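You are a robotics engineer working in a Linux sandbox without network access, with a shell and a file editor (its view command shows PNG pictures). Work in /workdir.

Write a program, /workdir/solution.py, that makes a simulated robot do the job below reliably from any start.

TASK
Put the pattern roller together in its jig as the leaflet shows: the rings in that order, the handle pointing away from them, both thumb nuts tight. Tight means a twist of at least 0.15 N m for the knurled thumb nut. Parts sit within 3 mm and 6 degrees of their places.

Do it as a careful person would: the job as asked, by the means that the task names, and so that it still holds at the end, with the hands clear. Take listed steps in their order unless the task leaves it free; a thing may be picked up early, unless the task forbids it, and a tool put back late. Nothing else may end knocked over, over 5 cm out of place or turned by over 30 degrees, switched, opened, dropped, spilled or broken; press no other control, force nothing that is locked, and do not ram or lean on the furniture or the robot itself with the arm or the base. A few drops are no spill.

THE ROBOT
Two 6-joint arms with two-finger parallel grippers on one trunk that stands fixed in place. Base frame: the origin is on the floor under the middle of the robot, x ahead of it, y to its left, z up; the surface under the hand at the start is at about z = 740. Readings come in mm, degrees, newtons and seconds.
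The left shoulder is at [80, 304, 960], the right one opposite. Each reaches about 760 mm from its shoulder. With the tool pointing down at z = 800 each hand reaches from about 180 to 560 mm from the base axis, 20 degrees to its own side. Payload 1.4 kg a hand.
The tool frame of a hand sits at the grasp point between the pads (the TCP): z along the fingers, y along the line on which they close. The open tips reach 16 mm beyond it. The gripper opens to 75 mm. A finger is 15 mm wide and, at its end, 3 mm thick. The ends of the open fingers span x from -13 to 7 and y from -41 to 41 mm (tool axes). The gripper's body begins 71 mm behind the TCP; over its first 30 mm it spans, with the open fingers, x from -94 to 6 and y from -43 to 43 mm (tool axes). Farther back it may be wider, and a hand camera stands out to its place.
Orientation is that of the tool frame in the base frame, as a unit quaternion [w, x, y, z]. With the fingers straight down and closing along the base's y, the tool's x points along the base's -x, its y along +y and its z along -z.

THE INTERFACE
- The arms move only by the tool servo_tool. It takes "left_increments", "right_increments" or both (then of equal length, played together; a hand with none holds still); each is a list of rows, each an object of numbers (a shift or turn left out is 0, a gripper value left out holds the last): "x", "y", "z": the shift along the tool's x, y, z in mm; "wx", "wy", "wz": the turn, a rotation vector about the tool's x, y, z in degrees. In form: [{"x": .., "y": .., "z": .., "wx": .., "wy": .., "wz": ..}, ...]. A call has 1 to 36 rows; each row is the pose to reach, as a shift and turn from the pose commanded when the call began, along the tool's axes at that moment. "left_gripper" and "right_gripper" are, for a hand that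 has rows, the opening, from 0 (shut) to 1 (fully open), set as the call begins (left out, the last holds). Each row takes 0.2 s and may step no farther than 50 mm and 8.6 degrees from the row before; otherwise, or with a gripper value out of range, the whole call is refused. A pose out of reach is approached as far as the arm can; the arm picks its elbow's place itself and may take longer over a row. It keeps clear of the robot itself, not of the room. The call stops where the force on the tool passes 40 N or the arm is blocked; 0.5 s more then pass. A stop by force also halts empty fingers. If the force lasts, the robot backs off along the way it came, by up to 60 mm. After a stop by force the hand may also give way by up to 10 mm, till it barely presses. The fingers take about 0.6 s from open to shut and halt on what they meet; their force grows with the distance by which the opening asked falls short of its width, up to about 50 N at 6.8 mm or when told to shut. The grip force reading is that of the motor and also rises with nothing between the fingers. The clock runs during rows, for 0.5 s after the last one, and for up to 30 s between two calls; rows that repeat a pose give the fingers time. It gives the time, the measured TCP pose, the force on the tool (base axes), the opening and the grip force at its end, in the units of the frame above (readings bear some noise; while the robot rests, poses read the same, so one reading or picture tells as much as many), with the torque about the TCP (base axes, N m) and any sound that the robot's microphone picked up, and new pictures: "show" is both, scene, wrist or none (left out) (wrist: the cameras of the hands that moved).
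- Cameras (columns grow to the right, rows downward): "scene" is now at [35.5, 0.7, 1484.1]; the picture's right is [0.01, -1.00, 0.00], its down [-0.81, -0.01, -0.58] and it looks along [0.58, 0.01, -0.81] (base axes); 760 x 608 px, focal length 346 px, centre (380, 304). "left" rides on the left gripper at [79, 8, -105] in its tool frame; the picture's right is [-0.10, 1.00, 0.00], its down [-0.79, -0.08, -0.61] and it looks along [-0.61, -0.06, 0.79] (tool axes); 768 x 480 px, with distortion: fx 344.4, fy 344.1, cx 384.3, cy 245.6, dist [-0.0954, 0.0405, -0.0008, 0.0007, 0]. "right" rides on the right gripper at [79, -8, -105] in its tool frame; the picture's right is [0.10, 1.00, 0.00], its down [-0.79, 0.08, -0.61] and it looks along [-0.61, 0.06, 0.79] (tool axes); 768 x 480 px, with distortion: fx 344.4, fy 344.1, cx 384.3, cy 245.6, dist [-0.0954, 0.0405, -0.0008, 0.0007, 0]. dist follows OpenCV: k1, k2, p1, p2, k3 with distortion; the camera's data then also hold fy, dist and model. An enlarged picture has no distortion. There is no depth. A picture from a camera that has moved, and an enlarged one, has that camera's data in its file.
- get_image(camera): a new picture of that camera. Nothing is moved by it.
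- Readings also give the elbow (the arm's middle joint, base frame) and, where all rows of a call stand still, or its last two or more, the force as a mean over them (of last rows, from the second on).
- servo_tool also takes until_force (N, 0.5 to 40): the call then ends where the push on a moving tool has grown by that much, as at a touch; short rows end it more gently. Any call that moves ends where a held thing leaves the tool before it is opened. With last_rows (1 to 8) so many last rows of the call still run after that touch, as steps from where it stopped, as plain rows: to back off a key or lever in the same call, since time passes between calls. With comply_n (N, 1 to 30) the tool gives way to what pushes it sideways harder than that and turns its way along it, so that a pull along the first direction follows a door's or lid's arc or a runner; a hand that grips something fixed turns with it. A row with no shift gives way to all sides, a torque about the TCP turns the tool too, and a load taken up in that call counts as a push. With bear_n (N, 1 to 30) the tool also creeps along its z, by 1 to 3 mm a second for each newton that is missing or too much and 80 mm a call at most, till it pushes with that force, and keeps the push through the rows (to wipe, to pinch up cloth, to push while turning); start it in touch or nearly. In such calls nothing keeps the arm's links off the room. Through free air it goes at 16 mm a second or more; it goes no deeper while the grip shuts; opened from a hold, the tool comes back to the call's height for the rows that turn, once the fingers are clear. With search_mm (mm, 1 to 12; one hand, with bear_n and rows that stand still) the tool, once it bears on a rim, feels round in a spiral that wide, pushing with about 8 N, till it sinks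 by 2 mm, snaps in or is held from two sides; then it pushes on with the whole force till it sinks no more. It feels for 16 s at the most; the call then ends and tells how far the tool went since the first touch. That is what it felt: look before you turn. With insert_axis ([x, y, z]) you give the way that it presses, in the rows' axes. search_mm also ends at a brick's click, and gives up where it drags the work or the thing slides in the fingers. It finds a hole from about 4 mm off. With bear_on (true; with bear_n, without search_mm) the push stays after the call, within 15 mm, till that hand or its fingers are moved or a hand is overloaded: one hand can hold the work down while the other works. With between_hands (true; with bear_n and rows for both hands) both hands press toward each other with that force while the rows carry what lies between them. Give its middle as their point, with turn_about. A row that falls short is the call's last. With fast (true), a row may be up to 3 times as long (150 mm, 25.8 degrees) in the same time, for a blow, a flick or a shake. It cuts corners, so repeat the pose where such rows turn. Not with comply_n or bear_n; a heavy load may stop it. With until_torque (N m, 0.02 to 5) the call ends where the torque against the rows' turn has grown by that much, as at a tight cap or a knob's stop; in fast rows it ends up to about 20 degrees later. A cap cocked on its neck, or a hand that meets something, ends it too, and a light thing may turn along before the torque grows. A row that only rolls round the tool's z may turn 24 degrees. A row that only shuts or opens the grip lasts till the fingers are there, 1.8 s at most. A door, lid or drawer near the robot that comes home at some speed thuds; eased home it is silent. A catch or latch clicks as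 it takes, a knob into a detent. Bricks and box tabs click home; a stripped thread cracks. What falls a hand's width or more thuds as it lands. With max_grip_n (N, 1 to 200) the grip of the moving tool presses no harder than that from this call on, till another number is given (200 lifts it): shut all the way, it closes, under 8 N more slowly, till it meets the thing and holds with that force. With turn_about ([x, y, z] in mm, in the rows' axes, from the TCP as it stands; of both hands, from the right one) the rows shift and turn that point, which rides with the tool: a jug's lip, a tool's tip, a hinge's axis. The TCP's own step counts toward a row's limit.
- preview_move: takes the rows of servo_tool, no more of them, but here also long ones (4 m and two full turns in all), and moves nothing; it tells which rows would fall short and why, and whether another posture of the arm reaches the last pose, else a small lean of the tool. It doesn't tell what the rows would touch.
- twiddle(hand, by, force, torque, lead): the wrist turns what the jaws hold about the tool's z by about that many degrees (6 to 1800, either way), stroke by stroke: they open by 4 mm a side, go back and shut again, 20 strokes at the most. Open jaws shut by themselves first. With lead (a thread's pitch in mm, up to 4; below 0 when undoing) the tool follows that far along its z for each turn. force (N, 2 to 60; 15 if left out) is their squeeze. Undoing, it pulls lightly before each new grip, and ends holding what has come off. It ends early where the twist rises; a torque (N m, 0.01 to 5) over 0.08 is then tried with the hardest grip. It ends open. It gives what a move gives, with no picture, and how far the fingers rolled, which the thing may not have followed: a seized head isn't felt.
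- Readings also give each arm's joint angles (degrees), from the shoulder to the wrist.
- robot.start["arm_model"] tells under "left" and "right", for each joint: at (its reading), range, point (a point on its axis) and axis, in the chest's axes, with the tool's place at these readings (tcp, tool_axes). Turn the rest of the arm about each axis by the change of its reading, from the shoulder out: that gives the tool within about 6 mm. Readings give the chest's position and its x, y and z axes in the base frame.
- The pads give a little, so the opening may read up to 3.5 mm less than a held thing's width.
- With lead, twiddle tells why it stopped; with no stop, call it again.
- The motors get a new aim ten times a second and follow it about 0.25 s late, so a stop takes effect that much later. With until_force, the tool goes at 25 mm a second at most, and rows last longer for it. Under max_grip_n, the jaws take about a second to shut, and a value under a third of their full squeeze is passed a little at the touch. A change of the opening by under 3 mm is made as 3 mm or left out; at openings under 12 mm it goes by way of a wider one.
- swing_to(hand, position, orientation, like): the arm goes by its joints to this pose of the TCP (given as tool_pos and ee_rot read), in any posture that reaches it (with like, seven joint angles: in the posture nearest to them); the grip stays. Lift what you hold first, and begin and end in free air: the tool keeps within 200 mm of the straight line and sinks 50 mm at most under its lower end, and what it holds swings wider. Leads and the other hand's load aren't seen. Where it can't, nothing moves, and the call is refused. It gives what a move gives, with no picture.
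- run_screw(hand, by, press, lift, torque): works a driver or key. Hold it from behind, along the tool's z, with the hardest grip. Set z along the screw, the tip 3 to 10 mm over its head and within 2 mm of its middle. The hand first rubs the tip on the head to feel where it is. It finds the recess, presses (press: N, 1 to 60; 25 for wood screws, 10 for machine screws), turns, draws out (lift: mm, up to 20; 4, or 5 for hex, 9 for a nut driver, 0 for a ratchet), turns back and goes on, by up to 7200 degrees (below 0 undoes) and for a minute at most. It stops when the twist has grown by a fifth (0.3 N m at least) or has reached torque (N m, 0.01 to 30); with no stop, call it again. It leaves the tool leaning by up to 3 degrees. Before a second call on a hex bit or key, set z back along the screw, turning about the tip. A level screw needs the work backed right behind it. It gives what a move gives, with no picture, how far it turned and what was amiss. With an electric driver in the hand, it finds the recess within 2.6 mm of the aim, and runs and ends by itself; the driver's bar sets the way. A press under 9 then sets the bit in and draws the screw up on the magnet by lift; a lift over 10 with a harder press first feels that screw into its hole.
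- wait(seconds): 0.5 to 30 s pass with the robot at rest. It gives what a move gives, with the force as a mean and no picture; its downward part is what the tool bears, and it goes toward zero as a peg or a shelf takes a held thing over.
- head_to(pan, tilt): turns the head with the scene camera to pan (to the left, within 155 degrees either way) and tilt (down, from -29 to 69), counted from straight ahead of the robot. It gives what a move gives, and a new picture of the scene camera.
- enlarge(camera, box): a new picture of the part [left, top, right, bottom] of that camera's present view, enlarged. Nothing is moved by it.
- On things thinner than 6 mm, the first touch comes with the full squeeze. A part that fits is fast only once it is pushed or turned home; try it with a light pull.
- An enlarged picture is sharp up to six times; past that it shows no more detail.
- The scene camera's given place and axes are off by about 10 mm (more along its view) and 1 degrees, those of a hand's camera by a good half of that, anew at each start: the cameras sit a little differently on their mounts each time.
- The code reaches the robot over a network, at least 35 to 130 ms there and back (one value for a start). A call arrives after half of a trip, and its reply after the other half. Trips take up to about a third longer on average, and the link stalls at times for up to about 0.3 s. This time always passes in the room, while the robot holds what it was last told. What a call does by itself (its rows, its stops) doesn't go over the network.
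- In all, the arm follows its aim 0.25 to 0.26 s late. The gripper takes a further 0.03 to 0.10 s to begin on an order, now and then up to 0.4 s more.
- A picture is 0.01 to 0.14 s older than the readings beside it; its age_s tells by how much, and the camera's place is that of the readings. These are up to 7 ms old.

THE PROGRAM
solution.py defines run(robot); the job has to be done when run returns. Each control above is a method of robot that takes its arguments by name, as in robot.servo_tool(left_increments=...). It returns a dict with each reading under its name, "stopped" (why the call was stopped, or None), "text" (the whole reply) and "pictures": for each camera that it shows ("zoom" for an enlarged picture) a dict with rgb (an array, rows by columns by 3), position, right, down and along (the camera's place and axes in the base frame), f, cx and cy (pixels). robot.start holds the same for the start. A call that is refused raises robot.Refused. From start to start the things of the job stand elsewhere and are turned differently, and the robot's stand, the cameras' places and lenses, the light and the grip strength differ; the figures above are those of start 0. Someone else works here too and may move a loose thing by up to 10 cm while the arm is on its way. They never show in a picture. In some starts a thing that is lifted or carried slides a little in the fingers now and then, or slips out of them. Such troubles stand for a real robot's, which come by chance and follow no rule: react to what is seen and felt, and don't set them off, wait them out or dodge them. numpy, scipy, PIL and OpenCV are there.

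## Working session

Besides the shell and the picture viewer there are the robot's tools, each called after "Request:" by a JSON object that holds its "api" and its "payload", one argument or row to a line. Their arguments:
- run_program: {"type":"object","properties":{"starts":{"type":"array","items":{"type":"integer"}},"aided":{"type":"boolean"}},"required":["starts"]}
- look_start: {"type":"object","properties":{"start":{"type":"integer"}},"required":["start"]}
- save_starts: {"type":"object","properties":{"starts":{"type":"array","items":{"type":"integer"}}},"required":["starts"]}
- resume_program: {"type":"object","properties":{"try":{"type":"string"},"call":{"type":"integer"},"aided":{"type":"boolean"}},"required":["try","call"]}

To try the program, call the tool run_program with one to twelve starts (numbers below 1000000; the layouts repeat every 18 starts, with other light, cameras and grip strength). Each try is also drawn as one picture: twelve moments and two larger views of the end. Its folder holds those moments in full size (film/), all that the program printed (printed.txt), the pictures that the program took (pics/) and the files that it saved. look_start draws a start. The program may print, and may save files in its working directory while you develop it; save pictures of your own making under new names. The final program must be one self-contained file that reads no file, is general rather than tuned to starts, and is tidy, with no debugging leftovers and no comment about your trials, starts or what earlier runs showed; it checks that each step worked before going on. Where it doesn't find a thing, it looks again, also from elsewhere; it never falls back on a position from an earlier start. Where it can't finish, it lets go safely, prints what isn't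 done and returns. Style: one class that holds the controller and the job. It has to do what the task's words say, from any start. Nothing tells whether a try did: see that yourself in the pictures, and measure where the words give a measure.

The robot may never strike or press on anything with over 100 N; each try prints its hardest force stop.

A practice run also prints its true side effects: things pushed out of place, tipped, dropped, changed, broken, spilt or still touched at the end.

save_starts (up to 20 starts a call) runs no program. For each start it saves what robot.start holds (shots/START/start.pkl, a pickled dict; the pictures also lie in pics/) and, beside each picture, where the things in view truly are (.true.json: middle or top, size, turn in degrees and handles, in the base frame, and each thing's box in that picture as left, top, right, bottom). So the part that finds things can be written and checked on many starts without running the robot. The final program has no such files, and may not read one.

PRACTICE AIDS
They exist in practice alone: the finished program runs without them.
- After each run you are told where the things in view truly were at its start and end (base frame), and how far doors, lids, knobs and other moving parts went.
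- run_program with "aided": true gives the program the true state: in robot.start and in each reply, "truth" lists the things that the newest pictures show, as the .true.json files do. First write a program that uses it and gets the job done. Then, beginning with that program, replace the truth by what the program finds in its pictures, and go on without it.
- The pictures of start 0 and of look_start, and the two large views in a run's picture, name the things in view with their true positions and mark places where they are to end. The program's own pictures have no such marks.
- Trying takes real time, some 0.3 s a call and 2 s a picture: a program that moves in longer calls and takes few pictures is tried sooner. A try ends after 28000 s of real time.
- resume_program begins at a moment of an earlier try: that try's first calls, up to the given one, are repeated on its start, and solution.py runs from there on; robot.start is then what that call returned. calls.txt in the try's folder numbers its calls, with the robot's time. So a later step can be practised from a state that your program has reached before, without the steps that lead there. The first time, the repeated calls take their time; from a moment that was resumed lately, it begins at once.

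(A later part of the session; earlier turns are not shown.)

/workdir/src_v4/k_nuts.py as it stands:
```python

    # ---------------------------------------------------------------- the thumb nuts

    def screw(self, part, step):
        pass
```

```bash
cd /workdir && cat src/f_arm.py src/g_plan.py
```

```text
    # ---------------------------------------------------------------- the arms and their errors

    @staticmethod
    def links(side, angles):
        """The frames of an arm's six joints in the base frame; side is 1 for the right arm, -1 for the left."""
        frames, signed = [EYE], (angles - (0, 0, 0, 0, 90, 0)) * (side, 1, 1, 1, side, side)
        for k, offset in enumerate([(60, -300 * side, 960), *LINKS]):
            frames.append(frames[-1] @ shift(offset) @ turn(AXES[k], signed[..., k]))
        return frames[1:]

    @staticmethod
    def solve(side, tool):
        """The joint angles that put the tool at a pose in the base frame."""
        wrist = tool[..., :3, 3] - tool[..., :3, :3] @ TOOL - (60, -300 * side, 960)
        heading = np.degrees(np.arctan2(wrist[..., 1], wrist[..., 0]))
        local = turn(2, -heading) @ tool
        pitch = np.arctan2(local[..., 0, 2], local[..., 2, 2]) % (2 * np.pi)
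        out = norm(wrist[..., :2], axis=-1) - LINKS[0][0] - LINKS[3][2] * np.sin(pitch)
        up = wrist[..., 2] - LINKS[3][2] * np.cos(pitch)
        upper, lower = norm(LINKS[1]), norm(LINKS[2])
        bend = np.arccos(np.clip((out ** 2 + up ** 2 - upper ** 2 - lower ** 2) / (2 * upper * lower), -1, 1))
        shoulder = np.arctan2(out, up) - np.arctan2(lower * np.sin(bend), upper + lower * np.cos(bend))
        elbow = bend - np.arctan2(LINKS[2][0], LINKS[2][2])
        return np.degrees(np.stack([side * np.radians(heading), shoulder, elbow, pitch - shoulder - elbow,
                                    np.pi / 2 - side * np.arcsin(local[..., 1, 2].clip(-1, 1)),
                                    side * np.arctan2(local[..., 1, 0], local[..., 1, 1])], -1))

    def loads(self, side, angles):
        """The torque of the arm's weight at each joint, in N m."""
        frames = self.links(side, angles)
        weights = [(k, kg * 9.81e-3, frames[k][..., :3, :] @ (*middle, 1)) for k, kg, middle in MASSES]
        moments = [sum(np.cross(UP, place - frame[..., :3, 3]) * weight for k, weight, place in weights if k >= joint)
                   for joint, frame in enumerate(frames)]
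        torques = [(moment * frame[..., :3, axis]).sum(-1) for moment, frame, axis in zip(moments, frames, AXES)]
        return np.stack(torques, -1) * (side, 1, 1, 1, side, side)

    def stand(self, errors):
        return nudge(errors[12:18]) @ self.base

    def forward(self, arm, angles, errors=None, loads=None):
        """Where the tool truly is, in the world, at these joint readings."""
        errors = arm.errors if errors is None else errors
        bent = angles + errors[:6] + errors[6:12] * (self.loads(arm.side, angles) if loads is None else loads)
        return self.stand(errors) @ self.links(arm.side, bent)[-1] @ shift(TOOL)

    def backward(self, arm, tool):
        """The joint readings at which the tool is at a pose in the world."""
        bent = self.solve(arm.side, inv(arm.bias @ self.stand(arm.errors)) @ tool) - arm.errors[:6]
        return bent - arm.errors[6:12] * self.loads(arm.side, bent)

    def reading(self, arm):
        pose = shift(self.state[arm.name + '_tool_pos'])
        pose[:3, :3] = Rotation.from_quat(np.roll(self.state[arm.name + '_ee_rot'], -1)).as_matrix()
        return pose

    def motors(self, arm):
        return self.solve(arm.side, self.reading(arm))

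    def angles(self, arm):
        return self.motors(arm) + (arm.play, 0, 0, 0, 0, 0)

    def tool(self, arm):
        return arm.bias @ self.forward(arm, self.angles(arm))

    @staticmethod
    def mount(arm):
        return moved(arm.mount, arm.errors[18:])

    def new_arm(self, name, side):
        arm = Record(name=name, side=side, errors=USUAL_ERRORS.copy(), bias=EYE, sights=[], fingers=None, held=None,
                     play=0., scatter=np.zeros(6), doubt=1.)
        arm.mount = inv(self.reading(arm)) @ self.as_view(self.robot.start['pictures'][name]).pose
        arm.size = np.array(self.robot.start['pictures'][name]['rgb'].shape[1::-1])
        arm.lens = self.as_view(self.robot.start['pictures'][name])
        return arm

    def calibrate(self, arm):
        """Fits the joints' offsets and sag, the arm's stand and the camera's mount to all that was sighted."""
        angles, cameras, weights = (np.array(column) for column in zip(*arm.sights))
        loads = self.loads(arm.side, angles)

        def misses(errors):
            mount = moved(arm.mount, errors[18:])
            miss = np.einsum('nij,nj->ni', weights, gap(cameras, self.forward(arm, angles, errors, loads) @ mount))
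            return np.r_[(miss / (1 + (miss / 3) ** 2) ** .25).ravel(), arm.fingers[1] @ gap(arm.fingers[0], mount),
                         (errors - USUAL_ERRORS) / ERROR_SPREAD]

        arm.errors = least_squares(misses, arm.errors, method='lm').x

    @staticmethod
    def whitener(information, floor):
        """The matrix that turns a pose's miss into standard deviations, for a model good to the floor."""
        return np.linalg.cholesky(inv(inv(information + 1e-6 * np.eye(6)) + np.diag(np.square(floor)))).T

    # ---------------------------------------------------------------- the hand cameras

    def fingers(self, arm, forms=FINGERS):
        half = self.state[arm.name + '_gripper_width'] / 2
        return [(form, self.tool(arm) @ shift(0, side * half, 0)) for side, form in forms.items()]

    def hand_view(self, arm, points=None):
        """A picture without distortion from the hand: all of its view, or the part that holds the points."""
        arm.lens.pose = self.tool(arm) @ self.mount(arm)
        middle, half = arm.size / 2, arm.size / 2
        if points is not None:
            pixels = self.project(arm.lens, points)[0].clip(0, arm.size)
            half = half * np.clip(((np.ptp(pixels, axis=0) + 24) / arm.size).max(), 1 / 5, 1)
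            middle = np.clip((pixels.min(0) + pixels.max(0)) / 2, half, arm.size - half)
        box = [int(edge) for edge in (*(middle - half), *(middle + half))]
        return self.as_view(self.robot.enlarge(camera=arm.name, box=box)['pictures']['zoom'], arm.lens.pose)

    def sight_fingers(self, arm):
        """Measures the camera's place on the hand from the outline of the open fingers."""
        tool, lines = self.tool(arm), self.fingers(arm, FINGER_LINES)
        view = self.hand_view(arm, carry(tool, np.array([(-20, -62, 0), (20, 62, 30), (-20, 0, -30)])))
        camera, tries = view.pose, []
        for back in range(-16, 17, 2):
            view.pose = camera @ shift(0, 0, back)
            score, slide = self.seek(view, lines, 16)
            tries.append((score, inv(slide) @ view.pose))
        view.pose = max(tries, key=lambda found: found[0])[1]
        motion, share, information = self.fit([view], lines, view.pose[:3, 3], (8, 8, 8, .5, .5, .5),
                                              reaches=(12, 8, 5, 3, 2, 2))
        if share > .6:
            axes = np.kron(np.eye(2), tool[:3, :3])
            arm.fingers = inv(motion @ tool) @ view.pose, self.whitener(information, [.1] * 3 + [.02] * 3) @ axes
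            arm.errors[18:] = gap(arm.mount, arm.fingers[0])

    def take_bearings(self, arm):
        """Measures the hand's place against all that is known, and learns from it. Tells whether it could."""
        arm.bias = EYE
        view, things = self.hand_view(arm), self.world()
        screens = self.fingers(arm) + self.carried(arm)
        slack = max(2, 12 / (1 + len(arm.sights))) * np.array([1, 1, 1, .3, .3, .3])
        believed, best = view.pose, (0.,)
        for widening in (0, 1, 2) if arm.sights else (1, 1, 1.5):
            view.pose = believed
            if widening:
                view.pose = inv(self.align(view, things, widening * slack, screens)) @ believed
            motion, share, information = self.fit([view], things, view.pose[:3, 3], slack, screens, (8, 6, 4, 3, 2, 2))
            if share > best[0] + .03:
                best = share, inv(motion) @ view.pose, information
            if share > .82:
                break
        if best[0] < .68:
            return False
        arm.sights.append((self.angles(arm), best[1], self.whitener(best[2], [.5] * 3 + [.12] * 3)))
        self.calibrate(arm)
        arm.bias = best[1] @ inv(self.tool(arm) @ self.mount(arm))
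        return True

    def loose(self, without=None):
        return [(KINDS[part.name].form, part.pose) for part in self.parts if part is not without]

    def roller(self, seated=None):
        seated = self.seated if seated is None else seated
        return [(FRAME, self.frame)] + [(KINDS[step.name].form, self.frame @ step.pose) for step in seated]

    def world(self, without=None):
        """The shapes and poses of all that stands still."""
        return [(BOARD, EYE), (FITTINGS, EYE), *self.roller(), *self.loose(without)]

    def carried(self, arm):
        return [(KINDS[arm.held.name].form, self.tool(arm) @ arm.held.pose)] if arm.held else []

    # ---------------------------------------------------------------- keeping clear

    @staticmethod
    def stamp(maps, things, rises):
        """Height maps, one for each margin, with the things added: grown sideways by it and upward by the rise."""
        maps = maps.copy()
        for form, pose in things:
            for planes, points in zip(form.planes, form.solids):
                normal = planes[:, :3] @ pose[:3, :3].T
                corners = (carry(pose, points)[:, :2] - FLOOR_PLAN[:, 0, 0]) / CELL
                window = tuple(slice(max(0, int(low) - 22), max(0, int(high) + 22))
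                               for low, high in zip(corners.min(0), corners.max(0)))
                spare = normal @ pose[:3, 3] - planes[:, 3] - np.moveaxis(FLOOR_PLAN, 0, -1)[window] @ normal[:, :2].T
                steep = np.where(abs(normal[:, 2]) < 1e-6, 1e-6, normal[:, 2])
                for plan, margin, rise in zip(maps, MARGINS, rises):
                    bound = (spare + margin * norm(normal[:, :2], axis=1) + rise * abs(steep)) / steep
                    top, bottom = bound[..., steep > 0].min(-1), bound[..., steep < 0].max(-1)
                    plan[window] = np.where(top >= bottom, np.maximum(plan[window], top), plan[window])
        return maps

    def map_room(self, *more):
        rises = np.maximum(MARGINS - 12, 0)
        table = (TABLE + rises[:, None, None] + 0 * FLOOR_PLAN[0]).astype(np.float32)
        things = [(form, EYE) for form in (BOARD, FITTINGS, CLUTTER, *more)]
        self.room = self.stamp(table, things + [(TRUNK, self.base)], rises)

    def relief(self, without=None, seated=None):
        """The height maps of the room as it is, or without a loose part, or with other parts seated."""
        return self.stamp(self.room, self.roller(seated) + self.loose(without), MARGINS / 2)

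    @staticmethod
    def cloud(opening, load=None):
        """Points on the hand and its load, each with how far it has to stay above things."""
        fingers = [FINGER_CRUST * (1, side, 1) + (0, side * opening / 2, 0) for side in (1, -1)]
        points = np.vstack([PALM_CRUST, *fingers])
        points = np.c_[points, np.interp(points[:, 2], (-90, 0), (6, .4))]
        if load:
            skin = carry(load.pose, KINDS[load.name].form.skin)
            points = np.vstack([points, np.c_[skin, np.full(len(skin), -1)]])
        return points.astype(np.float32)

    @staticmethod
    def margin(points, maps):
        """For each set of points, the widest of the margins that it keeps; 0 if none."""
        row, column = (np.clip(((points[..., k] - FLOOR_PLAN[k, 0, 0]) / CELL + .5).astype(np.int32), 0,
                               maps.shape[k + 1] - 1) for k in (0, 1))
        kept, (owner, point) = np.full(len(points), MARGINS[-1]), np.nonzero(points[..., 2] < maps[-1][row, column])
        row, column, height = row[owner, point], column[owner, point], points[owner, point, 2]
        for plan, less in zip(maps[::-1], [*MARGINS[-2::-1], 0]):
            kept[owner[height < plan[row, column]]] = less
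        return kept

    def leeway(self, arm, angles, cloud, maps):
        """The margins that hand, wrist and forearm keep at these joint readings."""
        tools, kept = (arm.bias @ self.forward(arm, angles)).astype(np.float32), np.zeros(len(angles))
        for k in range(0, len(tools), 100):
            points = carry(tools[k:k + 100], cloud[:, :3])
            points[..., 2] -= cloud[:, 3]
            kept[k:k + 100] = self.margin(points, maps)
        elbow, wrist, hand = ((self.base @ frame)[:, None, :3, 3] for frame in self.links(arm.side, angles)[2:5])
        spine = np.stack([wrist, (wrist + hand) / 2, .8 * wrist + .2 * elbow, .6 * wrist + .4 * elbow], 1)
        belly = (spine + loop(-36, 26, sides=6)).reshape(len(angles), 24, 3)
        return kept * (self.margin(belly, maps) >= 12)

    def rate(self, arm, stages, cloud, maps):
        """From 0 to 1: how much play joints and hand have at the worst of the stages, for each choice of poses."""
        shape_of, stages = stages[0].shape[:-2], [tools.reshape(-1, 4, 4) for tools in stages]
        key = (stages[0][:, :3] * (100, 100, 100, 2) + .137).round().reshape(-1, 12) @ np.cos(np.arange(12.) ** 2)
        _, first, copies = np.unique(key.round(6), return_index=True, return_inverse=True)
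        quality, postures = 1. * (stages[0][first, 2, 2] < .1), np.zeros((len(stages), len(first), 6))
        for angles, tools in zip(postures, stages):
            live = quality > 0
            angles[live] = self.backward(arm, tools[first[live]])
            spare = np.minimum(angles - LOWEST, HIGHEST - angles).min(1)
            quality = np.minimum(quality, np.sqrt(np.clip((spare - 2) / 22, 0, 1)))
        ease = np.ones(len(first))
        for angles in postures:
            live = quality * ease > 0
            kept = self.leeway(arm, angles[live], cloud, maps)
            ease[live] = np.minimum(ease[live], np.interp(kept, (0, 2, 4, 7, 12), (0, .25, .6, .9, 1)))
        for name, tool in self.shunned:
            if name == arm.name:
                for tools in stages:
                    ease[norm((tools[first] - tool)[:, :3] / (.4, .4, .4, 25), axis=(1, 2)) < 1] *= .3
        return (quality * ease)[copies].reshape(shape_of)

    # ---------------------------------------------------------------- choosing grasps

    @staticmethod
    def grasps(name, pose):
        """Poses of the tool in the frame of a part that lies so, with the fingertips just clear of its support."""
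        known = KINDS[name]
        up = pose[2, :3]
        upright = known.round and abs(up[2]) > .7
        up = UP * np.sign(up[2]) if upright else up
        grasps = (known.holds[:, None] @ turn(1, np.arange(0, 360, 5)) @ shift(-PAD)).reshape(-1, 4, 4)
        grasps = grasps[(grasps[:, :3, 2] @ up < -.55) & (abs(grasps[:, :3, 1] @ up) < .3)]
        heights = known.form.corners @ up
        tips = np.array([(x, side * (known.width / 2 + 8), 16) for x in (-7, 6.5) for side in (1, -1)])
        lift = max(heights.min() + 1.4, heights.max() - 26) - (carry(grasps, tips) @ up).min(1)
        lift = np.maximum(lift, 0)
        return (shift(lift[:, None] * up) @ grasps)[upright | (lift < 7) | (name == 'plate')]

    def rate_picks(self, arm, tools, opening, maps):
        stages = [tools @ shift(0, 0, -back) for back in (0, 14, 30, STANDOFF)] + [shift(0, 0, 25) @ tools]
        return self.rate(arm, stages, self.cloud(opening), maps)

    def rate_seats(self, arm, step, grasps, maps):
        """The quality of seating a part held by each of the grasps, for each of its twin poses."""
        known = KINDS[step.name]
        tools = (self.frame @ step.pose @ known.twins)[None] @ grasps[:, None]
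        hover = TIP + 8 + known.half - step.pose[2, 3]
        stages = [shift(0, 0, rise) @ tools for rise in np.linspace(step.drop, hover, 3)]
        stages += [stages[0] @ shift(0, 0, -back) for back in (25, STANDOFF)]
        quality = self.rate(arm, stages, self.cloud(known.width + 8), maps)
        lean = np.degrees(np.arccos(-tools[..., 2, 2].clip(-1, 1))) * np.sign(tools[..., 2, 0] * -1)
        return quality * (1 - .003 * abs(lean - 22)) * (1 - .002 * norm(carry(grasps, PAD[None])[..., :2], axis=-1))

    def pick_options(self, part, maps):
        """The grasps for a loose part and, for each arm, their qualities and the openings they need."""
        grasps, options = self.grasps(part.name, part.pose), []
        for arm in self.arms:
            openings = KINDS[part.name].width + np.array([15, 8])
            quality = np.array([share * self.rate_picks(arm, part.pose @ grasps, opening, maps)
                                for share, opening in zip((1, .7), openings)])
            options.append((arm, quality.max(0), openings[quality.argmax(0)]))
        return grasps, options

    def plan_direct(self, part, step):
        """The best way to take a loose part straight to its seat."""
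        maps, plans = self.relief(part), [Record(quality=0.)]
        grasps, options = self.pick_options(part, maps)
        for arm, quality, openings in options:
            live = np.flatnonzero(quality)
            if len(live):
                both = quality[live] * self.rate_seats(arm, step, grasps[live], maps).max(1)
                k = live[both.argmax()]
                plans.append(Record(quality=both.max(), arm=arm, part=part, grasp=grasps[k], opening=openings[k], spot=None))
        return max(plans, key=lambda plan: plan.quality)

    def free_spots(self, name, attitude, count, maps):
        """Poses on the board, in this attitude and turned at random, that have room around them."""
        form = KINDS[name].form
        height = -carry(attitude, form.corners)[:, 2].min()
        places = self.dice.uniform((-130, -360, height), (130, 360, height), (8 * count, 3))
        spots = shift(places) @ turn(2, self.dice.uniform(0, 360, len(places))) @ attitude
        skin = carry(spots, form.skin)
        inside = (abs(skin[..., :2]) < (135, 365)).all((1, 2))
        return spots[inside & (self.margin(skin * (1, 1, 0) + 3 * UP, maps) >= 12)][:count]

    def plan_relay(self, part, step):
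        """The best way to lay a loose part down elsewhere, so that it can be taken to its seat from there."""
        known = KINDS[part.name]
        now, later = self.relief(part), self.relief(part, STEPS[:step.index])
        grasps, options = self.pick_options(part, now)
        best = Record(quality=0.)
        for attitude in turn(0, [0, 90, 180, 270] if part.name == 'handle' else [0, 180]):
            next_grasps = self.grasps(part.name, attitude)
            onward = [self.rate_seats(arm, step, next_grasps, later).max(1) for arm in self.arms]
            if not np.any(onward) or not any(((attitude @ grasps)[quality > 0, 2, 2] < -.55).any() for _, quality, _ in options):
                continue
            for spot in self.free_spots(part.name, attitude, 120, later):
                plan = Record(quality=0.)
                for arm, quality, openings in options:
                    live = self.dice.permutation(np.flatnonzero(quality > best.quality))[:60]
                    both = quality[live] * self.rate_picks(arm, spot @ grasps[live], known.width + 10, later)
                    if both.max(initial=0) > plan.quality:
                        k = live[both.argmax()]
                        plan = Record(quality=both.max(), arm=arm, part=part, grasp=grasps[k], opening=openings[k], spot=spot)
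                second = 0.
                for arm, quality in zip(self.arms, onward) if plan.quality > best.quality else ():
                    live = self.dice.permutation(np.flatnonzero(quality > best.quality))[:120]
                    both = quality[live] * self.rate_picks(arm, spot @ next_grasps[live], known.width + 15, later)
                    second = max(second, both.max(initial=0))
                plan.quality = min(plan.quality, second)
                best = max(best, plan, key=lambda plan: plan.quality)
                if best.quality > .6:
                    return best
        return best
```

```bash
cd /workdir && cat src/h_move.py src/i_look.py
```

```text
    # ---------------------------------------------------------------- moving

    def rows(self, arm, angles):
        tools = self.links(arm.side, np.vstack([self.motors(arm) - arm.scatter, angles]))[-1] @ shift(TOOL)
        steps = gap(EYE, inv(tools[0]) @ tools[1:])
        return [dict(zip(('x', 'y', 'z', 'wx', 'wy', 'wz'), map(float, step))) for step in steps]

    def servo(self, arm, rows, **options):
        """Plays the rows. Any stop but a wanted one is a setback."""
        self.state = self.robot.servo_tool(**{arm.name + '_increments': rows}, **options)
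        if self.state['stopped']:
            arm.scatter = np.zeros(6)
        if arm.held and self.width(arm) < KINDS[arm.held.name].width / 2:
            arm.held = None
            raise RuntimeError('it slipped out of the fingers')
        if self.state['stopped'] and not any(name.startswith('until') for name in options):
            raise RuntimeError(self.state['stopped'])

    def width(self, arm):
        return self.state[arm.name + '_gripper_width']

    def grip(self, arm, opening, force=GRIP_FORCE):
        self.servo(arm, [{}], max_grip_n=force, **{arm.name + '_gripper': min(1., float(opening) / 75)})

    def strides(self, arm, path):
        """The lengths and turns of the tool's steps along a path of joint readings."""
        tools = self.links(arm.side, path)[-1] @ shift(TOOL)
        return norm(gap(tools[:-1], tools[1:]).reshape(-1, 2, 3), axis=2).T

    def densify(self, arm, corners):
        legs = [corners[0][None]]
        for one, two in zip(corners, corners[1:]):
            length, angle = self.strides(arm, np.linspace(one, two, 6)).sum(1)
            legs.append(np.linspace(one, two, int(max(length / 8, angle / 2.5)) + 2)[1:])
        return np.vstack(legs)

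    def follow(self, arm, path, pace, spin=6.5, pushing=False, **options):
        """Leads the arm along a path of joint readings, by at most the pace (mm) and spin in a row.

        The arm lands with some scatter. Only what it misses beyond that is made up for in the next move,
        and nothing of what it misses while pushing."""
        length, angle = self.strides(arm, path)
        clock = np.r_[0, np.cumsum(np.maximum(length / pace, angle / spin) + 1e-6)]
        ticks = np.linspace(0, clock[-1], int(clock[-1]) + 2)[1:]
        aims = np.array([np.interp(ticks, clock, joint) for joint in path.T]).T
        link, lead = path[0, 0], -arm.play
        for aim in aims:
            if abs(aim[0] - link) > .04:
                link, lead = aim[0], BACKLASH * np.sign(aim[0] - link)
            aim[0] += lead
        for piece in np.array_split(aims, len(aims) // 30 + 1):
            link = self.angles(arm)[0]
            self.servo(arm, self.rows(arm, np.vstack([piece, piece[-1]])), **options)
            motors = self.motors(arm)
            for motor in *piece[:0 if self.state['stopped'] else -2, 0], motors[0]:
                link = np.clip(link, motor - BACKLASH, motor + BACKLASH)
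            arm.play = link - motors[0]
            if self.state['stopped']:
                return
            arm.doubt += .15 + (.08 * length.sum() + .2 * angle.sum()) ** 2
            gain = 0 if pushing else arm.doubt / (arm.doubt + 1)
            arm.scatter, arm.doubt = (1 - gain) * (motors - piece[-1]), (1 - gain) * arm.doubt

    def joint_path(self, arm, tools):
        """The joint readings that lead from where the hand is through poses of the tool."""
        path = self.backward(arm, np.array([self.tool(arm), *tools]))
        return path - path[0] + self.angles(arm)

    def line(self, arm, tool):
        start = self.tool(arm)
        return self.joint_path(arm, [moved(start, gap(start, tool) * share) for share in np.linspace(0, 1, 13)[1:]])

    def glide(self, arm, tool, pace=10., **options):
        self.follow(arm, self.line(arm, tool), pace, **options)

    def miss(self, arm, tool):
        return norm(gap(self.tool(arm), tool) * (1, 1, 1, .4, .4, .4))

    def reach(self, arm, tool, tolerance=1., pace=10.):
        """Glides to a pose and makes up for what the soft joints fall short by."""
        for _ in range(4):
            if self.miss(arm, tool) > tolerance:
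                self.glide(arm, tool, pace)
            if self.miss(arm, tool) > 9:
                break
        if self.miss(arm, tool) > tolerance + 2.5:
            self.shun(arm, tool)

    def shun(self, arm, tool):
        self.shunned.append((arm.name, tool))
        raise RuntimeError(f"the {arm.name} hand can't get to its place")

    def travel(self, arm, goal):
        """Takes the arm to joint readings by the route that keeps clearest of everything."""
        maps, cloud = self.relief(), self.cloud(self.width(arm), arm.held)
        ends = np.array([self.angles(arm), goal])
        tools, routes = arm.bias @ self.forward(arm, ends), []
        for trial, level in enumerate([0, 110, 170, 200, 240, 290, *self.dice.uniform(150, 300, 30)]):
            rises = np.maximum(level - tools[:, 2, 3], 0)[:, None]
            vias = ends + self.backward(arm, shift(rises * UP) @ tools) - self.backward(arm, tools)
            vias += self.dice.normal(0, 8, vias.shape) * (trial > 5)
            vias = np.where(rises > 0, vias.clip(LOWEST + 4, HIGHEST - 4), ends)
            path = self.densify(arm, [ends[0], *vias, goal])
            kept = self.leeway(arm, path, cloud, maps)
            routes.append((np.interp(kept, (0, *MARGINS), (300, 40, 20, 10, 3, 1)).sum(), path, kept))
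            if trial >= 5 and min(routes, key=lambda route: route[0])[2][3:].all():
                break
        _, path, kept = min(routes, key=lambda route: route[0])
        roomy = np.convolve(np.pad(kept, 3, 'edge'), np.ones(6) / 6, 'valid')[1:-1]
        self.follow(arm, path, np.interp(roomy, (4, 22), (8, 36)))

    def go_to(self, arm, tool):
        """Parks the other arm and takes this one to a pose."""
        for other in self.arms:
            if other is not arm:
                self.park(other)
        self.travel(arm, self.backward(arm, tool))
        self.reach(arm, tool, 3.)

    def park(self, arm):
        if abs(self.angles(arm) - PARKED).max() > 6:
            self.travel(arm, PARKED)

    # ---------------------------------------------------------------- looking around

    def scene_view(self, pan, tilt):
        self.state = self.robot.head_to(pan=pan, tilt=tilt)
        corners = np.array([(x, y, BOARD_HEIGHT) for x in (200, 780) for y in (-560, 600)])
        return self.mosaic(self.as_view(self.state['pictures']['scene']), corners)

    def survey(self, step=None):
        """Parks the arms and finds the board and the loose parts with the scene camera, also a step's on its rod."""
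        for arm in self.arms:
            self.park(arm)
        for pan, tilt in (0, 55), (10, 48), (-10, 62):
            view = self.scene_view(pan, tilt)
            board = self.find_board(view)
            if board is not None:
                break
        else:
            raise RuntimeError('the board is not to be seen')
        view.pose = inv(board) @ view.pose
        view.rgb *= self.white_gain(view)
        if step is None:
            self.base = inv(board)
            self.map_room(self.find_leaflet(view))
        screens, earlier, self.parts = [(FITTINGS, EYE), *self.roller()], self.parts, []
        threaded = step and self.find_on_rod(view, step, screens)
        if threaded is not None:
            self.parts.append(Record(name=step.name, pose=threaded))
        for name in KINDS:
            for _, pose in self.detect(view, name, self.missing(name), screens + self.loose()):
                self.parts.append(Record(name=name, pose=pose))
        for part in earlier:
            if self.missing(part.name) and self.colour_share(view, part.name, part.pose, screens + self.loose()) is None:
                self.parts.append(part)

    def missing(self, name):
        return KINDS[name].count - sum(thing.name == name for thing in self.parts + self.seated)

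    def viewpoints(self, arm, target):
        """Joint readings, well above the work, from which the hand's camera sees the target."""
        x, y, z, heading, lean = self.dice.uniform((-170, -330, 195, -130, -25), (60, 330, 225, 130, 35), (1500, 5)).T
        tools = shift(np.c_[x, y, z]) @ turn(2, heading) @ turn(1, 180 - lean)
        seen = (inv(tools @ self.mount(arm)) @ (*target, 1))[:, :3]
        tools = tools[(abs(seen[:, 0]) < .6 * seen[:, 2]) & (abs(seen[:, 1] / seen[:, 2] + .25) < .25)]
        quality = self.rate(arm, [tools], self.cloud(75), self.relief())
        return self.backward(arm, tools[quality >= min(.9, quality.max(initial=0))])

    def learn_arm(self, arm):
        """Looks at the jig from postures far apart, to learn where the hand truly is."""
        postures, tried = self.viewpoints(arm, JIG[:3, 3] + 40 * UP), []
        self.grip(arm, 75)
        while len(arm.sights) < 4:
            if len(tried) == 10 or not len(postures):
                raise RuntimeError(f"the {arm.name} hand can't take its bearings")
            apart = norm(postures[:, None] - (tried or postures.mean(0)[None]), axis=2).min(1)
            tried.append(postures[apart.argmax() if tried else apart.argmin()])
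            self.travel(arm, tried[-1])
            if not arm.fingers:
                self.sight_fingers(arm)
            if arm.fingers:
                self.take_bearings(arm)
        self.park(arm)

    def search(self, name):
        """Looks for a part that the scene camera doesn't show, with the hands' cameras."""
        for x, y in (100, 20), (100, 130), (100, -110), (0, 260), (0, -260), (-100, 0), (130, 340), (130, -340):
            arm = self.arms[y < 50]
            postures = self.viewpoints(arm, (x, y, 0))
            if not len(postures):
                continue
            self.go_to(arm, arm.bias @ self.forward(arm, postures[abs(postures[:, 5]).argmax()]))
            self.take_bearings(arm)
            view = self.hand_view(arm)
            view.rgb *= self.white_gain(view)
            for _, pose in self.detect(view, name, 1, self.world()[1:] + self.fingers(arm)):
                self.parts.append(Record(name=name, pose=pose))
                return
        raise RuntimeError('it is nowhere to be seen')

    def close_view(self, arm, name, pose, *more):
        corners = carry(pose, KINDS[name].form.corners)
        return self.hand_view(arm, np.vstack([corners - 6, corners + 6, *more]))

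    def inspect(self, arm, part):
        """Measures a loose part from close by."""
        view = self.close_view(arm, part.name, part.pose)
        pose = self.refine(view, part.name, [part.pose], self.world(part)[1:] + self.fingers(arm))
        if pose is None:
            raise RuntimeError('it is not where it was')
        part.pose = self.settle(view, part.name, pose, -UP, 2.5)

    def check_hold(self, arm, view=None):
        """Measures how the part sits in the fingers."""
        name, tool = arm.held.name, self.tool(arm)
        view = view or self.close_view(arm, name, tool @ arm.held.pose)
        screens = self.fingers(arm) + self.roller()
        for twists in [0], range(-60, 61, 10):
            guesses = tool @ shift(PAD) @ turn(1, twists) @ shift(-PAD) @ arm.held.pose
            pose = self.refine(view, name, guesses, screens)
            if pose is not None:
                arm.held.pose = inv(tool) @ pose
                return
        raise RuntimeError("it doesn't sit in the fingers as it should")

    def sight_rods(self, arm, anchor, view, screens):
        """Corrects a trusted bias of the arm by where the view shows the rods.

        The joints' play is small: what goes beyond it is the frame leaning in its jig, and isn't followed."""
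        things = [(FITTINGS, EYE), *self.roller([step for step in self.seated if step.name == 'plate'])]
        screens = screens + self.fingers(arm) + self.roller([step for step in self.seated if step.name != 'plate'])[1:]
        slide, pivot = self.seek(view, things, 3, screens)[1], self.frame[:3, :] @ (0, 0, SHOULDER + 10, 1)
        motion, share, _ = self.fit([view], [(form, slide @ pose) for form, pose in things], pivot,
                                    (1, 1, 1, .25, .25, .25), screens, (8, 5, 3, 2, 2))
        if share > .45:
            error = gap(motion @ slide @ shift(pivot), shift(pivot))
            arm.bias = nudge(error * min(1, 2 / norm(error[:3])), pivot) @ anchor
            view.pose = arm.bias @ inv(anchor) @ view.pose

    def check_aim(self, arm, anchor):
        """Measures the held part and the rods in one close picture."""
        arm.bias = anchor
        view = self.close_view(arm, arm.held.name, self.tool(arm) @ arm.held.pose, carry(self.frame, ROD_ENDS))
        self.check_hold(arm, view)
        self.sight_rods(arm, anchor, view, self.carried(arm))
```

```bash
cd /workdir && cat src/j_work.py src/k_nuts.py src/y_main.py src/z_debug.py
```

```text
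    # ---------------------------------------------------------------- handling the parts

    def pick(self, plan):
        """Takes up a part as planned. Tells whether it did; if not, the plan no longer fits."""
        arm, part, planned = plan.arm, plan.part, plan.part.pose
        self.grip(arm, plan.opening)
        self.go_to(arm, planned @ plan.grasp @ shift(0, 0, -STANDOFF))
        self.take_bearings(arm)
        rows = self.rows(arm, self.line(arm, planned @ plan.grasp))
        if 'fall short' in self.robot.preview_move(**{arm.name + '_increments': rows})['text']:
            self.shunned.append((arm.name, planned @ plan.grasp))
            return False
        for back, tolerance, pace in (16, 1.5, 10), (0, .8, 5):
            self.inspect(arm, part)
            if norm(gap(planned, part.pose) * (1, 1, 1, .6, .6, .6)) > 7:
                return False
            self.reach(arm, part.pose @ plan.grasp @ shift(0, 0, -back), tolerance, pace)
        self.grip(arm, 0, 45 if part.name == 'handle' else GRIP_FORCE)
        if abs(self.width(arm) - KINDS[part.name].width + 1.5) > 4:
            self.release(arm, plan.opening)
            raise RuntimeError('the fingers missed it')
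        arm.held = Record(name=part.name, pose=inv(plan.grasp))
        self.parts = [other for other in self.parts if other is not part]
        self.lift(arm)
        self.check_hold(arm)
        return True

    def on_rod(self, pose):
        """Whether a part's hole is over one of the rods."""
        return min(norm((inv(self.frame) @ pose)[:2, 3] - (0, y)) for y in (ROUND_ROD, 0, SQUARE_ROD)) < 5

    def lift(self, arm):
        pose = self.tool(arm) @ arm.held.pose
        rise = TIP + 8 + KINDS[arm.held.name].half - pose[2, 3] if self.on_rod(pose) else 25
        self.glide(arm, shift(0, 0, rise) @ self.tool(arm), 6.)

    def release(self, arm, opening):
        """Opens the fingers and draws them back. Gives the part that they held."""
        part = arm.held and Record(name=arm.held.name, pose=self.tool(arm) @ arm.held.pose)
        arm.held = None
        self.parts += [part] if part else []
        self.grip(arm, opening)
        self.glide(arm, self.tool(arm) @ shift(0, 0, -STANDOFF))
        return part

    def lay_down(self, arm, spots):
        """Lays the held part on the best of the spots."""
        opening = KINDS[arm.held.name].width + 10
        quality = self.rate_picks(arm, spots @ inv(arm.held.pose), opening, self.relief())
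        if not quality.any():
            raise RuntimeError('there is no place to lay it down')
        spot = spots[quality.argmax()]
        self.go_to(arm, shift(0, 0, 25) @ spot @ inv(arm.held.pose))
        self.take_bearings(arm)
        self.reach(arm, shift(0, 0, .5) @ spot @ inv(arm.held.pose), 1.5, 5.)
        self.inspect(arm, self.release(arm, opening))

    def relay(self, plan):
        if self.pick(plan):
            self.lay_down(plan.arm, plan.spot[None])

    def fetch(self, step):
        """Takes up a part for the step, first laying it elsewhere if it can't go to its seat from where it is."""
        for _ in range(8):
            if not any(part.name == step.name for part in self.parts):
                self.search(step.name)
            parts = [part for part in self.parts if part.name == step.name]
            parts = [part for part in parts if self.on_rod(part.pose)] or parts
            plan = max((self.plan_direct(part, step) for part in parts), key=lambda plan: plan.quality)
            if plan.quality < .2:
                detour = max((self.plan_relay(part, step) for part in parts), key=lambda plan: plan.quality)
                if detour.quality > 1.5 * plan.quality:
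                    self.relay(detour)
                    continue
            if not plan.quality:
                raise RuntimeError('no hand can take it to its seat')
            if self.pick(plan):
                return plan.arm
        raise RuntimeError('it could not be taken up')

    def thread(self, arm, step):
        """Leads the held part over its rod, feeling for the hole at the stud's tip and shoulder, and lets go."""
        known = KINDS[step.name]
        quality = self.rate_seats(arm, step, inv(arm.held.pose)[None], self.relief())[0]
        if not quality.any():
            raise RuntimeError("it can't be seated as it is held")
        seat = step.pose @ known.twins[quality.argmax()]
        lowest = seat[2, 3] - known.half + step.drop

        def holding(underside, aside=(0, 0)):
            tool = self.frame @ shift(0, 0, underside + known.half - seat[2, 3]) @ seat @ inv(arm.held.pose)
            return shift(aside[0] * np.cross(tool[:3, 1], UP) + aside[1] * tool[:3, 1]) @ tool

        def height():
            return (inv(self.frame) @ self.tool(arm) @ arm.held.pose)[2, 3] - known.half

        def line_up(underside, aside):
            for _ in range(4):
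                self.glide(arm, holding(underside, aside), 5.)
                self.check_aim(arm, anchor)
                if norm(gap(self.tool(arm), holding(underside, aside)) * (1, 1, .4, .3, .3, .3)) < .9:
                    break

        def sink(underside, aside, pace):
            levels = np.linspace(height(), max(underside, lowest), 8)
            self.follow(arm, self.joint_path(arm, [holding(level, aside) for level in levels]), pace, pushing=True)
            self.check_hold(arm)
            return height() < levels[-1] + 2.3

        self.go_to(arm, holding(TIP + 10))
        self.take_bearings(arm)
        anchor = arm.bias
        self.check_aim(arm, anchor)
        for rim in step.rims:
            for aside in FEELERS:
                line_up(rim + 3.5, aside)
                if sink(rim - 4.5, aside, 1.5) and (lowest > rim - 7 or sink(rim - 10, aside, 2.5)):
                    break
            else:
                raise RuntimeError("it won't go over the rod")
        for _ in range(10):
            if height() < lowest + 2.3:
                break
            if not sink(height() - (12 if step.name == 'handle' else 25), (0, 0), 4.):
                self.glide(arm, holding(height() + 3), 4.)
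                self.take_bearings(arm)
        self.check_seat(arm, self.release(arm, known.width + 8), step)

    def check_seat(self, arm, part, step):
        """Finds how far down its rod the part has gone."""
        corners = carry(part.pose, KINDS[step.name].form.corners)
        view = self.close_view(arm, step.name, self.frame @ step.pose, corners)
        pose = self.find_on_rod(view, step, self.world(part)[1:] + self.fingers(arm))
        if pose is None:
            raise RuntimeError('it is not to be seen on its rod')
        part.pose = pose

    # ---------------------------------------------------------------- the thumb nuts

    @staticmethod
    def around(nut, lean, headings):
        """Poses of the tool with the pads on the knurl of an upright nut."""
        return shift(nut[:3, 3] + 3 * UP) @ turn(2, headings) @ turn(1, 180 - lean) @ shift(.5, 0, -10)

    def plan_strokes(self, part, step):
        """The arm, lean and span of headings with which a nut is best turned."""
        maps, cloud, headings = self.relief(part), self.cloud(KINDS['nut'].width + 9), np.arange(180, -181, -10)
        plans = [Record(quality=0.)]
        for arm in self.arms:
            for lean in range(5, 56, 5):
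                top, bottom = (self.around(pose, lean, headings) for pose in (part.pose, self.frame @ step.pose))
                quality = self.rate(arm, [bottom, top, top @ shift(0, 0, -25)], cloud, maps)
                for count in range(5, 14):
                    worst = np.lib.stride_tricks.sliding_window_view(quality, count).min(1)
                    k = worst.argmax()
                    plans.append(Record(quality=worst[k] * count ** .5 * (1 - abs(lean - 12) / 60), arm=arm, lean=lean,
                                        headings=np.linspace(headings[k], headings[k + count - 1], 4 * count - 3)))
        return max(plans, key=lambda plan: plan.quality)

    def sight_nut(self, arm, part, step):
        """Takes the hand's bearings on the frame and gives the nut's height above its seat."""
        self.take_bearings(arm)
        view = self.close_view(arm, 'nut', part.pose, carry(self.frame, ROD_ENDS))
        self.sight_rods(arm, arm.bias, view, self.loose())
        pose = self.find_on_rod(view, step, self.world(part)[1:] + self.fingers(arm))
        if pose is None:
            raise RuntimeError('it is not to be seen on its stud')
        part.pose = pose
        return pose[2, 3] - (self.frame @ step.pose)[2, 3]

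    def stroke(self, plan, part, headings, force, torque, spin):
        """Grips a nut, turns it clockwise and lets go. Gives the turn after which it took the torque, else None."""
        arm, tools = plan.arm, self.around(part.pose, plan.lean, headings)
        self.reach(arm, tools[0], 1.2, 5.)
        self.grip(arm, 0, force)
        if abs(self.width(arm) - KINDS['nut'].width) > 4:
            self.grip(arm, KINDS['nut'].width + 9)
            raise RuntimeError('the fingers missed it')
        self.follow(arm, self.joint_path(arm, tools[1:]), 20., spin, until_torque=torque)
        stopped, turned = self.state['stopped'], norm(gap(tools, self.tool(arm) @ np.tile(EYE, (len(tools), 1, 1)))[:, 3:], axis=1).argmin()
        self.grip(arm, KINDS['nut'].width + 9)
        self.follow(arm, self.joint_path(arm, tools[turned::-1]), 20., 7.5)
        return headings[0] - headings[turned] if stopped else None

    def screw(self, part, step):
        """Runs a nut down its stud, stroke by stroke, and tightens it."""
        plan = self.plan_strokes(part, step)
        if not plan.quality:
            raise RuntimeError('no hand can turn it')
        arm = plan.arm
        self.grip(arm, KINDS['nut'].width + 9)
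        self.go_to(arm, self.around(part.pose, plan.lean, plan.headings[0]) @ shift(0, 0, -25))
        height = self.sight_nut(arm, part, step)
        for count in range(1, 80):
            met = self.stroke(plan, part, plan.headings, 15, SNUG, 5.) is not None
            if met or count % 3 == 0:
                height = self.sight_nut(arm, part, step)
            if met and height < 1.2 and self.stroke(plan, part, plan.headings[:13], 45, TIGHT, 1.2) is not None:
                break
        else:
            raise RuntimeError("it won't get tight")
        self.glide(arm, self.tool(arm) @ shift(0, 0, -25))

    # ---------------------------------------------------------------- the job

    def __init__(self, robot):
        self.robot, self.state, self.dice = robot, robot.start, np.random.default_rng(0)
        self.base, self.frame = shift(-480, 0, -BOARD_HEIGHT), JIG
        self.parts, self.seated, self.shunned = [], [], []
        self.arms = [self.new_arm('left', -1), self.new_arm('right', 1)]
        self.map_room()

    def prepare(self):
        self.survey()
        for arm in self.arms:
            self.learn_arm(arm)

    def clear_the_way(self):
        """Moves the parts away that the growing roller would shut in."""
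        for name in KINDS:
            last = [step for step in STEPS if step.name == name][-1]
            for part in [part for part in self.parts if part.name == name and norm(part.pose[:2, 3] - JIG[:2, 3]) < 220]:
                now, later = (max(quality.max() for _, quality, _ in self.pick_options(part, self.relief(part, seated))[1])
                              for seated in ([], STEPS[:last.index]))
                if later < min(.3, now - .1):
                    plan = self.plan_relay(part, last)
                    if plan.quality > later:
                        self.relay(plan)

    def arrived(self, step):
        """The loose part that has got to the step's seat, if any."""
        for part in self.parts:
            offset = part.pose[:3, 3] - (self.frame @ step.pose)[:3, 3]
            if part.name == step.name and norm(offset[:2]) < 3 and offset[2] < (9.5 if step.name == 'nut' else 2.5):
                return part

    def install(self, step):
        for _ in range(4):
            part = self.arrived(step)
            if part:
                if step.name == 'nut':
                    self.screw(part, step)
                self.parts = [other for other in self.parts if other is not part]
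                self.seated.append(step)
                return
            self.thread(self.fetch(step), step)
        raise RuntimeError("it won't go home")

    def let_go(self):
        """Frees the hands: a part on its rod is left there, any other is laid on the board."""
        for arm in self.arms:
            if arm.held:
                name, pose = arm.held.name, self.tool(arm) @ arm.held.pose
                if self.on_rod(pose) and pose[2, 3] - KINDS[name].half < STEPS[len(self.seated)].rims[-1] - 5:
                    self.release(arm, KINDS[name].width + 8)
                else:
                    self.lift(arm)
                    attitudes, maps = turn(0, [0, 90, 180, 270] if name == 'handle' else [0, 180]), self.relief()
                    self.lay_down(arm, np.vstack([self.free_spots(name, attitude, 300, maps) for attitude in attitudes]))

    def persist(self, what, action, step=None):
        """Carries out an action, looking at everything anew after each setback. Tells whether it was done."""
        for attempt in range(3):
            try:
                if attempt:
                    self.let_go()
                    self.survey(step)
                action()
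                return True
            except (RuntimeError, self.robot.Refused) as setback:
                print(f'{what}: {setback}')
        return False

    def build(self):
        if self.persist('Preparing', self.prepare):
            self.persist('Making room', self.clear_the_way, STEPS[0])
            for step in STEPS:
                if not self.persist(f'Step {step.index + 1}, {step.name}', lambda: self.install(step), step):
                    break
        try:
            self.let_go()
            for arm in self.arms:
                self.park(arm)
        except (RuntimeError, self.robot.Refused) as setback:
            print(f'Clearing the hands: {setback}')
        left = [step.name for step in STEPS[len(self.seated):]]
        print('Not done: ' + ', '.join(left) if left else 'The roller is put together and both nuts are tight.')


def run(robot):
    Roller(robot).build()


# ================= development only =================
import pickle, time, traceback, base64, zlib
np.set_printoptions(precision=1, suppress=True, linewidth=220)
OUT = open('out.txt', 'w')
T0 = time.time()
DBG = Record(view=None, n=0, fits=[], truth=None, seeks=[])
def LOG(*a):
    print(*a, file=OUT, flush=True)
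def desc(T):
    return '%s h%.0f l%.0f r%.0f' % (T[:3, 3], np.degrees(np.arctan2(-T[0, 1], T[1, 1])), np.degrees(np.arcsin(-T[2, 0].clip(-1, 1))), np.degrees(np.arcsin(T[2, 1].clip(-1, 1))))
def pdesc(T):
    return '%s ax%s yaw%.1f' % (T[:3, 3], np.degrees(np.arcsin(T[:2, 2].clip(-1, 1))) * np.sign(T[2, 2]), np.degrees(np.arctan2(T[1, 0], T[0, 0])))
def snap(self, tag, things, screens=()):
    v = DBG.view; DBG.n += 1
    im = np.clip(v.rgb, 0, 255).astype(np.uint8).copy()
    try:
        for u in self.project(v, self.outline(v, things, screens)[0])[0]: cv2.circle(im, tuple((u * 16).astype(int)), 14, (0, 255, 0), -1, cv2.LINE_AA, 4)
    except Exception: pass
    cv2.putText(im, '%d %s' % (DBG.n, tag), (5, 25), 0, .8, (255, 255, 255), 2)
    cv2.imwrite('d%03d.jpg' % DBG.n, im[..., ::-1], [1, 80])
    return '#%d' % DBG.n
def true_of(name, near):
    T = DBG.truth
    if not T: return ''
    T = T['things'] if isinstance(T, dict) else T
    for t in T:
        if 'board' in t['name']: DBG.board = np.array([*t['centre'][:2], 752])
    c = [t for t in T if name.split()[0] in t['name']]
    if not c or not hasattr(DBG, 'board'): return ''
    t = min(c, key=lambda t: norm(t['centre'] - DBG.board - near))
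    return 'TRUE %s t%s y%s' % (t['centre'] - DBG.board - JIG[:3, 3] * (near[2] > 60), t.get('tilt'), t.get('yaw'))
def wrap(name, after=None, before=None):
    inner = getattr(Roller, name)
    def outer(self, *a, **k):
        if before: before(self, *a, **k)
        mark = len(DBG.fits)
        try:
            r = inner(self, *a, **k)
        except RuntimeError as e:
            LOG('%6.1f !! %s: %s' % (self.state['time_s'], name, e), np.array(DBG.fits[mark:][-4:]) * 100)
            if name in ('inspect', 'check_hold'): LOG('    ', snap(self, 'FAILED ' + name, self.loose() + self.carried(a[0]), self.fingers(a[0])))
            raise
        if after:
            m = after(self, r, *a, **k)
            if m: LOG('%6.1f %s:' % (self.state['time_s'], name), m, (np.array(DBG.fits[mark:][-3:]) * 100).round().astype(int) if DBG.fits[mark:] else '')
        return r
    setattr(Roller, name, outer)
def keep(self, r, *a, **k): DBG.view = r
wrap('hand_view', keep); wrap('scene_view', keep)
wrap('fit', lambda self, r, *a, **k: DBG.fits.append(r[1]))
wrap('seek', lambda self, r, *a, **k: DBG.seeks.append(r[0]))
wrap('survey', lambda self, r, *a: snap(self, 'survey', self.world()) + ' ' + '; '.join('%s %s' % (p.name, p.pose[:3, 3].round()) for p in self.parts))
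def bearings_before(self, arm, *a): DBG.tool = self.tool(arm)
wrap('take_bearings', lambda self, r, arm: '%s %s off %s bias %s' % (arm.name, r, gap(DBG.tool, self.tool(arm)), gap(inv(arm.bias) @ self.tool(arm), self.tool(arm))) + ('' if r else snap(self, 'bearings', self.world())), bearings_before)
wrap('sight_fingers', lambda self, r, arm: str(arm.errors[18:]))
def inspect_before(self, arm, part): DBG.pose = part.pose
wrap('inspect', lambda self, r, arm, part: '%s %s moved %s %s %s' % (part.name, pdesc(part.pose), gap(DBG.pose, part.pose), snap(self, 'inspect', [(KINDS[part.name].form, part.pose)], self.fingers(arm)), true_of(part.name, part.pose[:3, 3])), inspect_before)
def hold_before(self, arm, view=None): DBG.hold = arm.held.pose
wrap('check_hold', lambda self, r, arm, view=None: None if view else '%s slid %s w %.1f F %s %s %s' % ('SINK ' + pdesc(inv(self.frame) @ self.tool(arm) @ arm.held.pose) if DBG.pushing else '', gap(DBG.hold, arm.held.pose)[[0, 1, 2, 4]], self.width(arm), np.array(self.state[arm.name + '_wrist_force']).round(), snap(self, 'hold', self.carried(arm), self.fingers(arm)), true_of(arm.held.name, (self.tool(arm) @ arm.held.pose)[:3, 3])), hold_before)
wrap('check_aim', lambda self, r, arm, anchor: '%s corr %s slid %s F %s %s %s' % (pdesc(inv(self.frame) @ self.tool(arm) @ arm.held.pose), gap(anchor @ inv(arm.bias) @ self.tool(arm), self.tool(arm))[:3], gap(DBG.hold, arm.held.pose)[[0, 1, 2, 4]], np.array(self.state[arm.name + '_wrist_force']).round(), snap(self, 'aim', self.roller() + self.carried(arm), self.fingers(arm)), true_of(arm.held.name, (self.tool(arm) @ arm.held.pose)[:3, 3])), bearings_before)
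def rod_before(self, *a): DBG.seeks.clear()
wrap('find_on_rod', lambda self, r, view, step, screens: '%s score %.2f at seat %.2f median %.2f %s %s' % (None if r is None else (r[2, 3] - step.pose[2, 3]), max(DBG.seeks), DBG.seeks[0], np.median(DBG.seeks), snap(self, 'rod', [(KINDS[step.name].form, self.frame @ step.pose if r is None else r)], screens), true_of(step.name, (self.frame @ step.pose)[:3, 3])), rod_before)
wrap('pick', lambda self, r, plan: str(r), lambda self, plan: LOG('       plan %s %s q%.2f open %s %s %s' % (plan.part.name, plan.arm.name, plan.quality, plan.opening, desc(plan.part.pose @ plan.grasp), '' if plan.spot is None else 'to ' + pdesc(plan.spot))))
wrap('release', None, lambda self, arm, opening: LOG('       release at', desc(self.tool(arm)), pdesc(self.tool(arm) @ arm.held.pose) if arm.held else ''))
def follow_before(self, arm, path, pace, *a, **k):
    DBG.pushing = k.get('pushing')
    if np.ndim(pace): LOG('       travel %s to %s pace %s' % (arm.name, desc(arm.bias @ self.forward(arm, path[-1])), np.percentile(pace, (0, 25, 50)).round()))
wrap('follow', None, follow_before)
wrap('reach', lambda self, r, arm, tool, *a: 'miss %s' % gap(self.tool(arm), tool) if self.miss(arm, tool) > (a[0] if a else 1) + .3 else None)
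wrap('servo', lambda self, r, arm, *a, **k: ' '.join(x for x in self.state if 'reach' in x))
wrap('sight_nut', lambda self, r, *a: 'height %.2f' % r)
wrap('plan_strokes', lambda self, r, *a: 'q%.2f %s lean %s %s' % (r.quality, r.arm.name, r.lean, r.headings[[0, -1]]) if r.quality else 'none')
wrap('stroke', lambda self, r, plan, part, h, *a: '%s %s | %s | %s' % (a, r, DBG.stroke, true_of('frame', JIG[:3, 3] + 70 * UP)))
def stroke_after(self, r, arm, path, *a, **k):
    if 'until_torque' in k: DBG.stroke = 'at %s T %s F %s w %.1f %s %s' % (desc(inv(self.frame) @ self.tool(arm) @ shift(-.5, 0, 10)), (np.array(self.state[arm.name + '_ft_torque']) * 100).round(), np.array(self.state[arm.name + '_wrist_force']).round(), self.width(arm), self.state['stopped'], true_of('frame', JIG[:3, 3] + 70 * UP))
wrap('follow', stroke_after)
wrap('thread'); wrap('fetch'); wrap('lay_down'); wrap('screw')
def checkpoint(self, step):
    LOG('===== step', step.index, step.name, 'time %.1f real %.0f' % (self.state['time_s'], time.time() - T0), true_of('frame', JIG[:3, 3] + 70 * UP))
    arms = [{k: v for k, v in vars(a).items() if k != 'lens'} | {'lens': Record(f=a.lens.f, centre=a.lens.centre)} for a in self.arms]
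    pickle.dump(dict(base=self.base, parts=self.parts, seated=len(self.seated), arms=arms, leaflet=DBG.leaflet, time=self.state['time_s']), open('state%02d.pkl' % step.index, 'wb'))
wrap('install', None, checkpoint)
def keep_leaflet(self, r, *a): DBG.leaflet = r
wrap('find_leaflet', keep_leaflet)
class Spy:
    def __init__(self, robot): self.robot = robot
    def __getattr__(self, name):
        f = getattr(self.robot, name)
        if name in ('start', 'Refused'): return f
        def call(**k):
            r = f(**k)
            for line in r.get('text', '').split('\n'):
                if 'sound' in line or 'heard' in line: LOG('       SOUND', line)
            if r.get('truth'): DBG.truth = r['truth']
            return r
        return call
RESUME = None
def resume(robot):
    s = pickle.loads(zlib.decompress(base64.b64decode(RESUME)))
    self = Roller.__new__(Roller)
    self.robot, self.state, self.dice, self.frame, self.shunned = robot, robot.start, np.random.default_rng(0), JIG, []
    self.base, self.parts, self.seated, self.arms = s['base'], s['parts'], STEPS[:s['seated']], [Record(**a) for a in s['arms']]
    for a in self.arms: vars(a).setdefault('play', 0.); vars(a).setdefault('scatter', np.zeros(6)); vars(a).setdefault('doubt', 1.)
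    DBG.leaflet = s['leaflet']; self.map_room(s['leaflet'])
    if 'left_tool_pos' not in self.state: self.state = robot.wait(seconds=.5)
    return self
def run(robot):
    try:
        if RESUME:
            self = resume(Spy(robot))
            for step in STEPS[len(self.seated):]:
                if not self.persist(f'Step {step.index + 1}, {step.name}', lambda: self.install(step), step): break
            for arm in self.arms: self.park(arm)
        else:
            Roller(Spy(robot)).build()
    except Exception:
        LOG(traceback.format_exc()); raise
    LOG('real %.0f' % (time.time() - T0))
```

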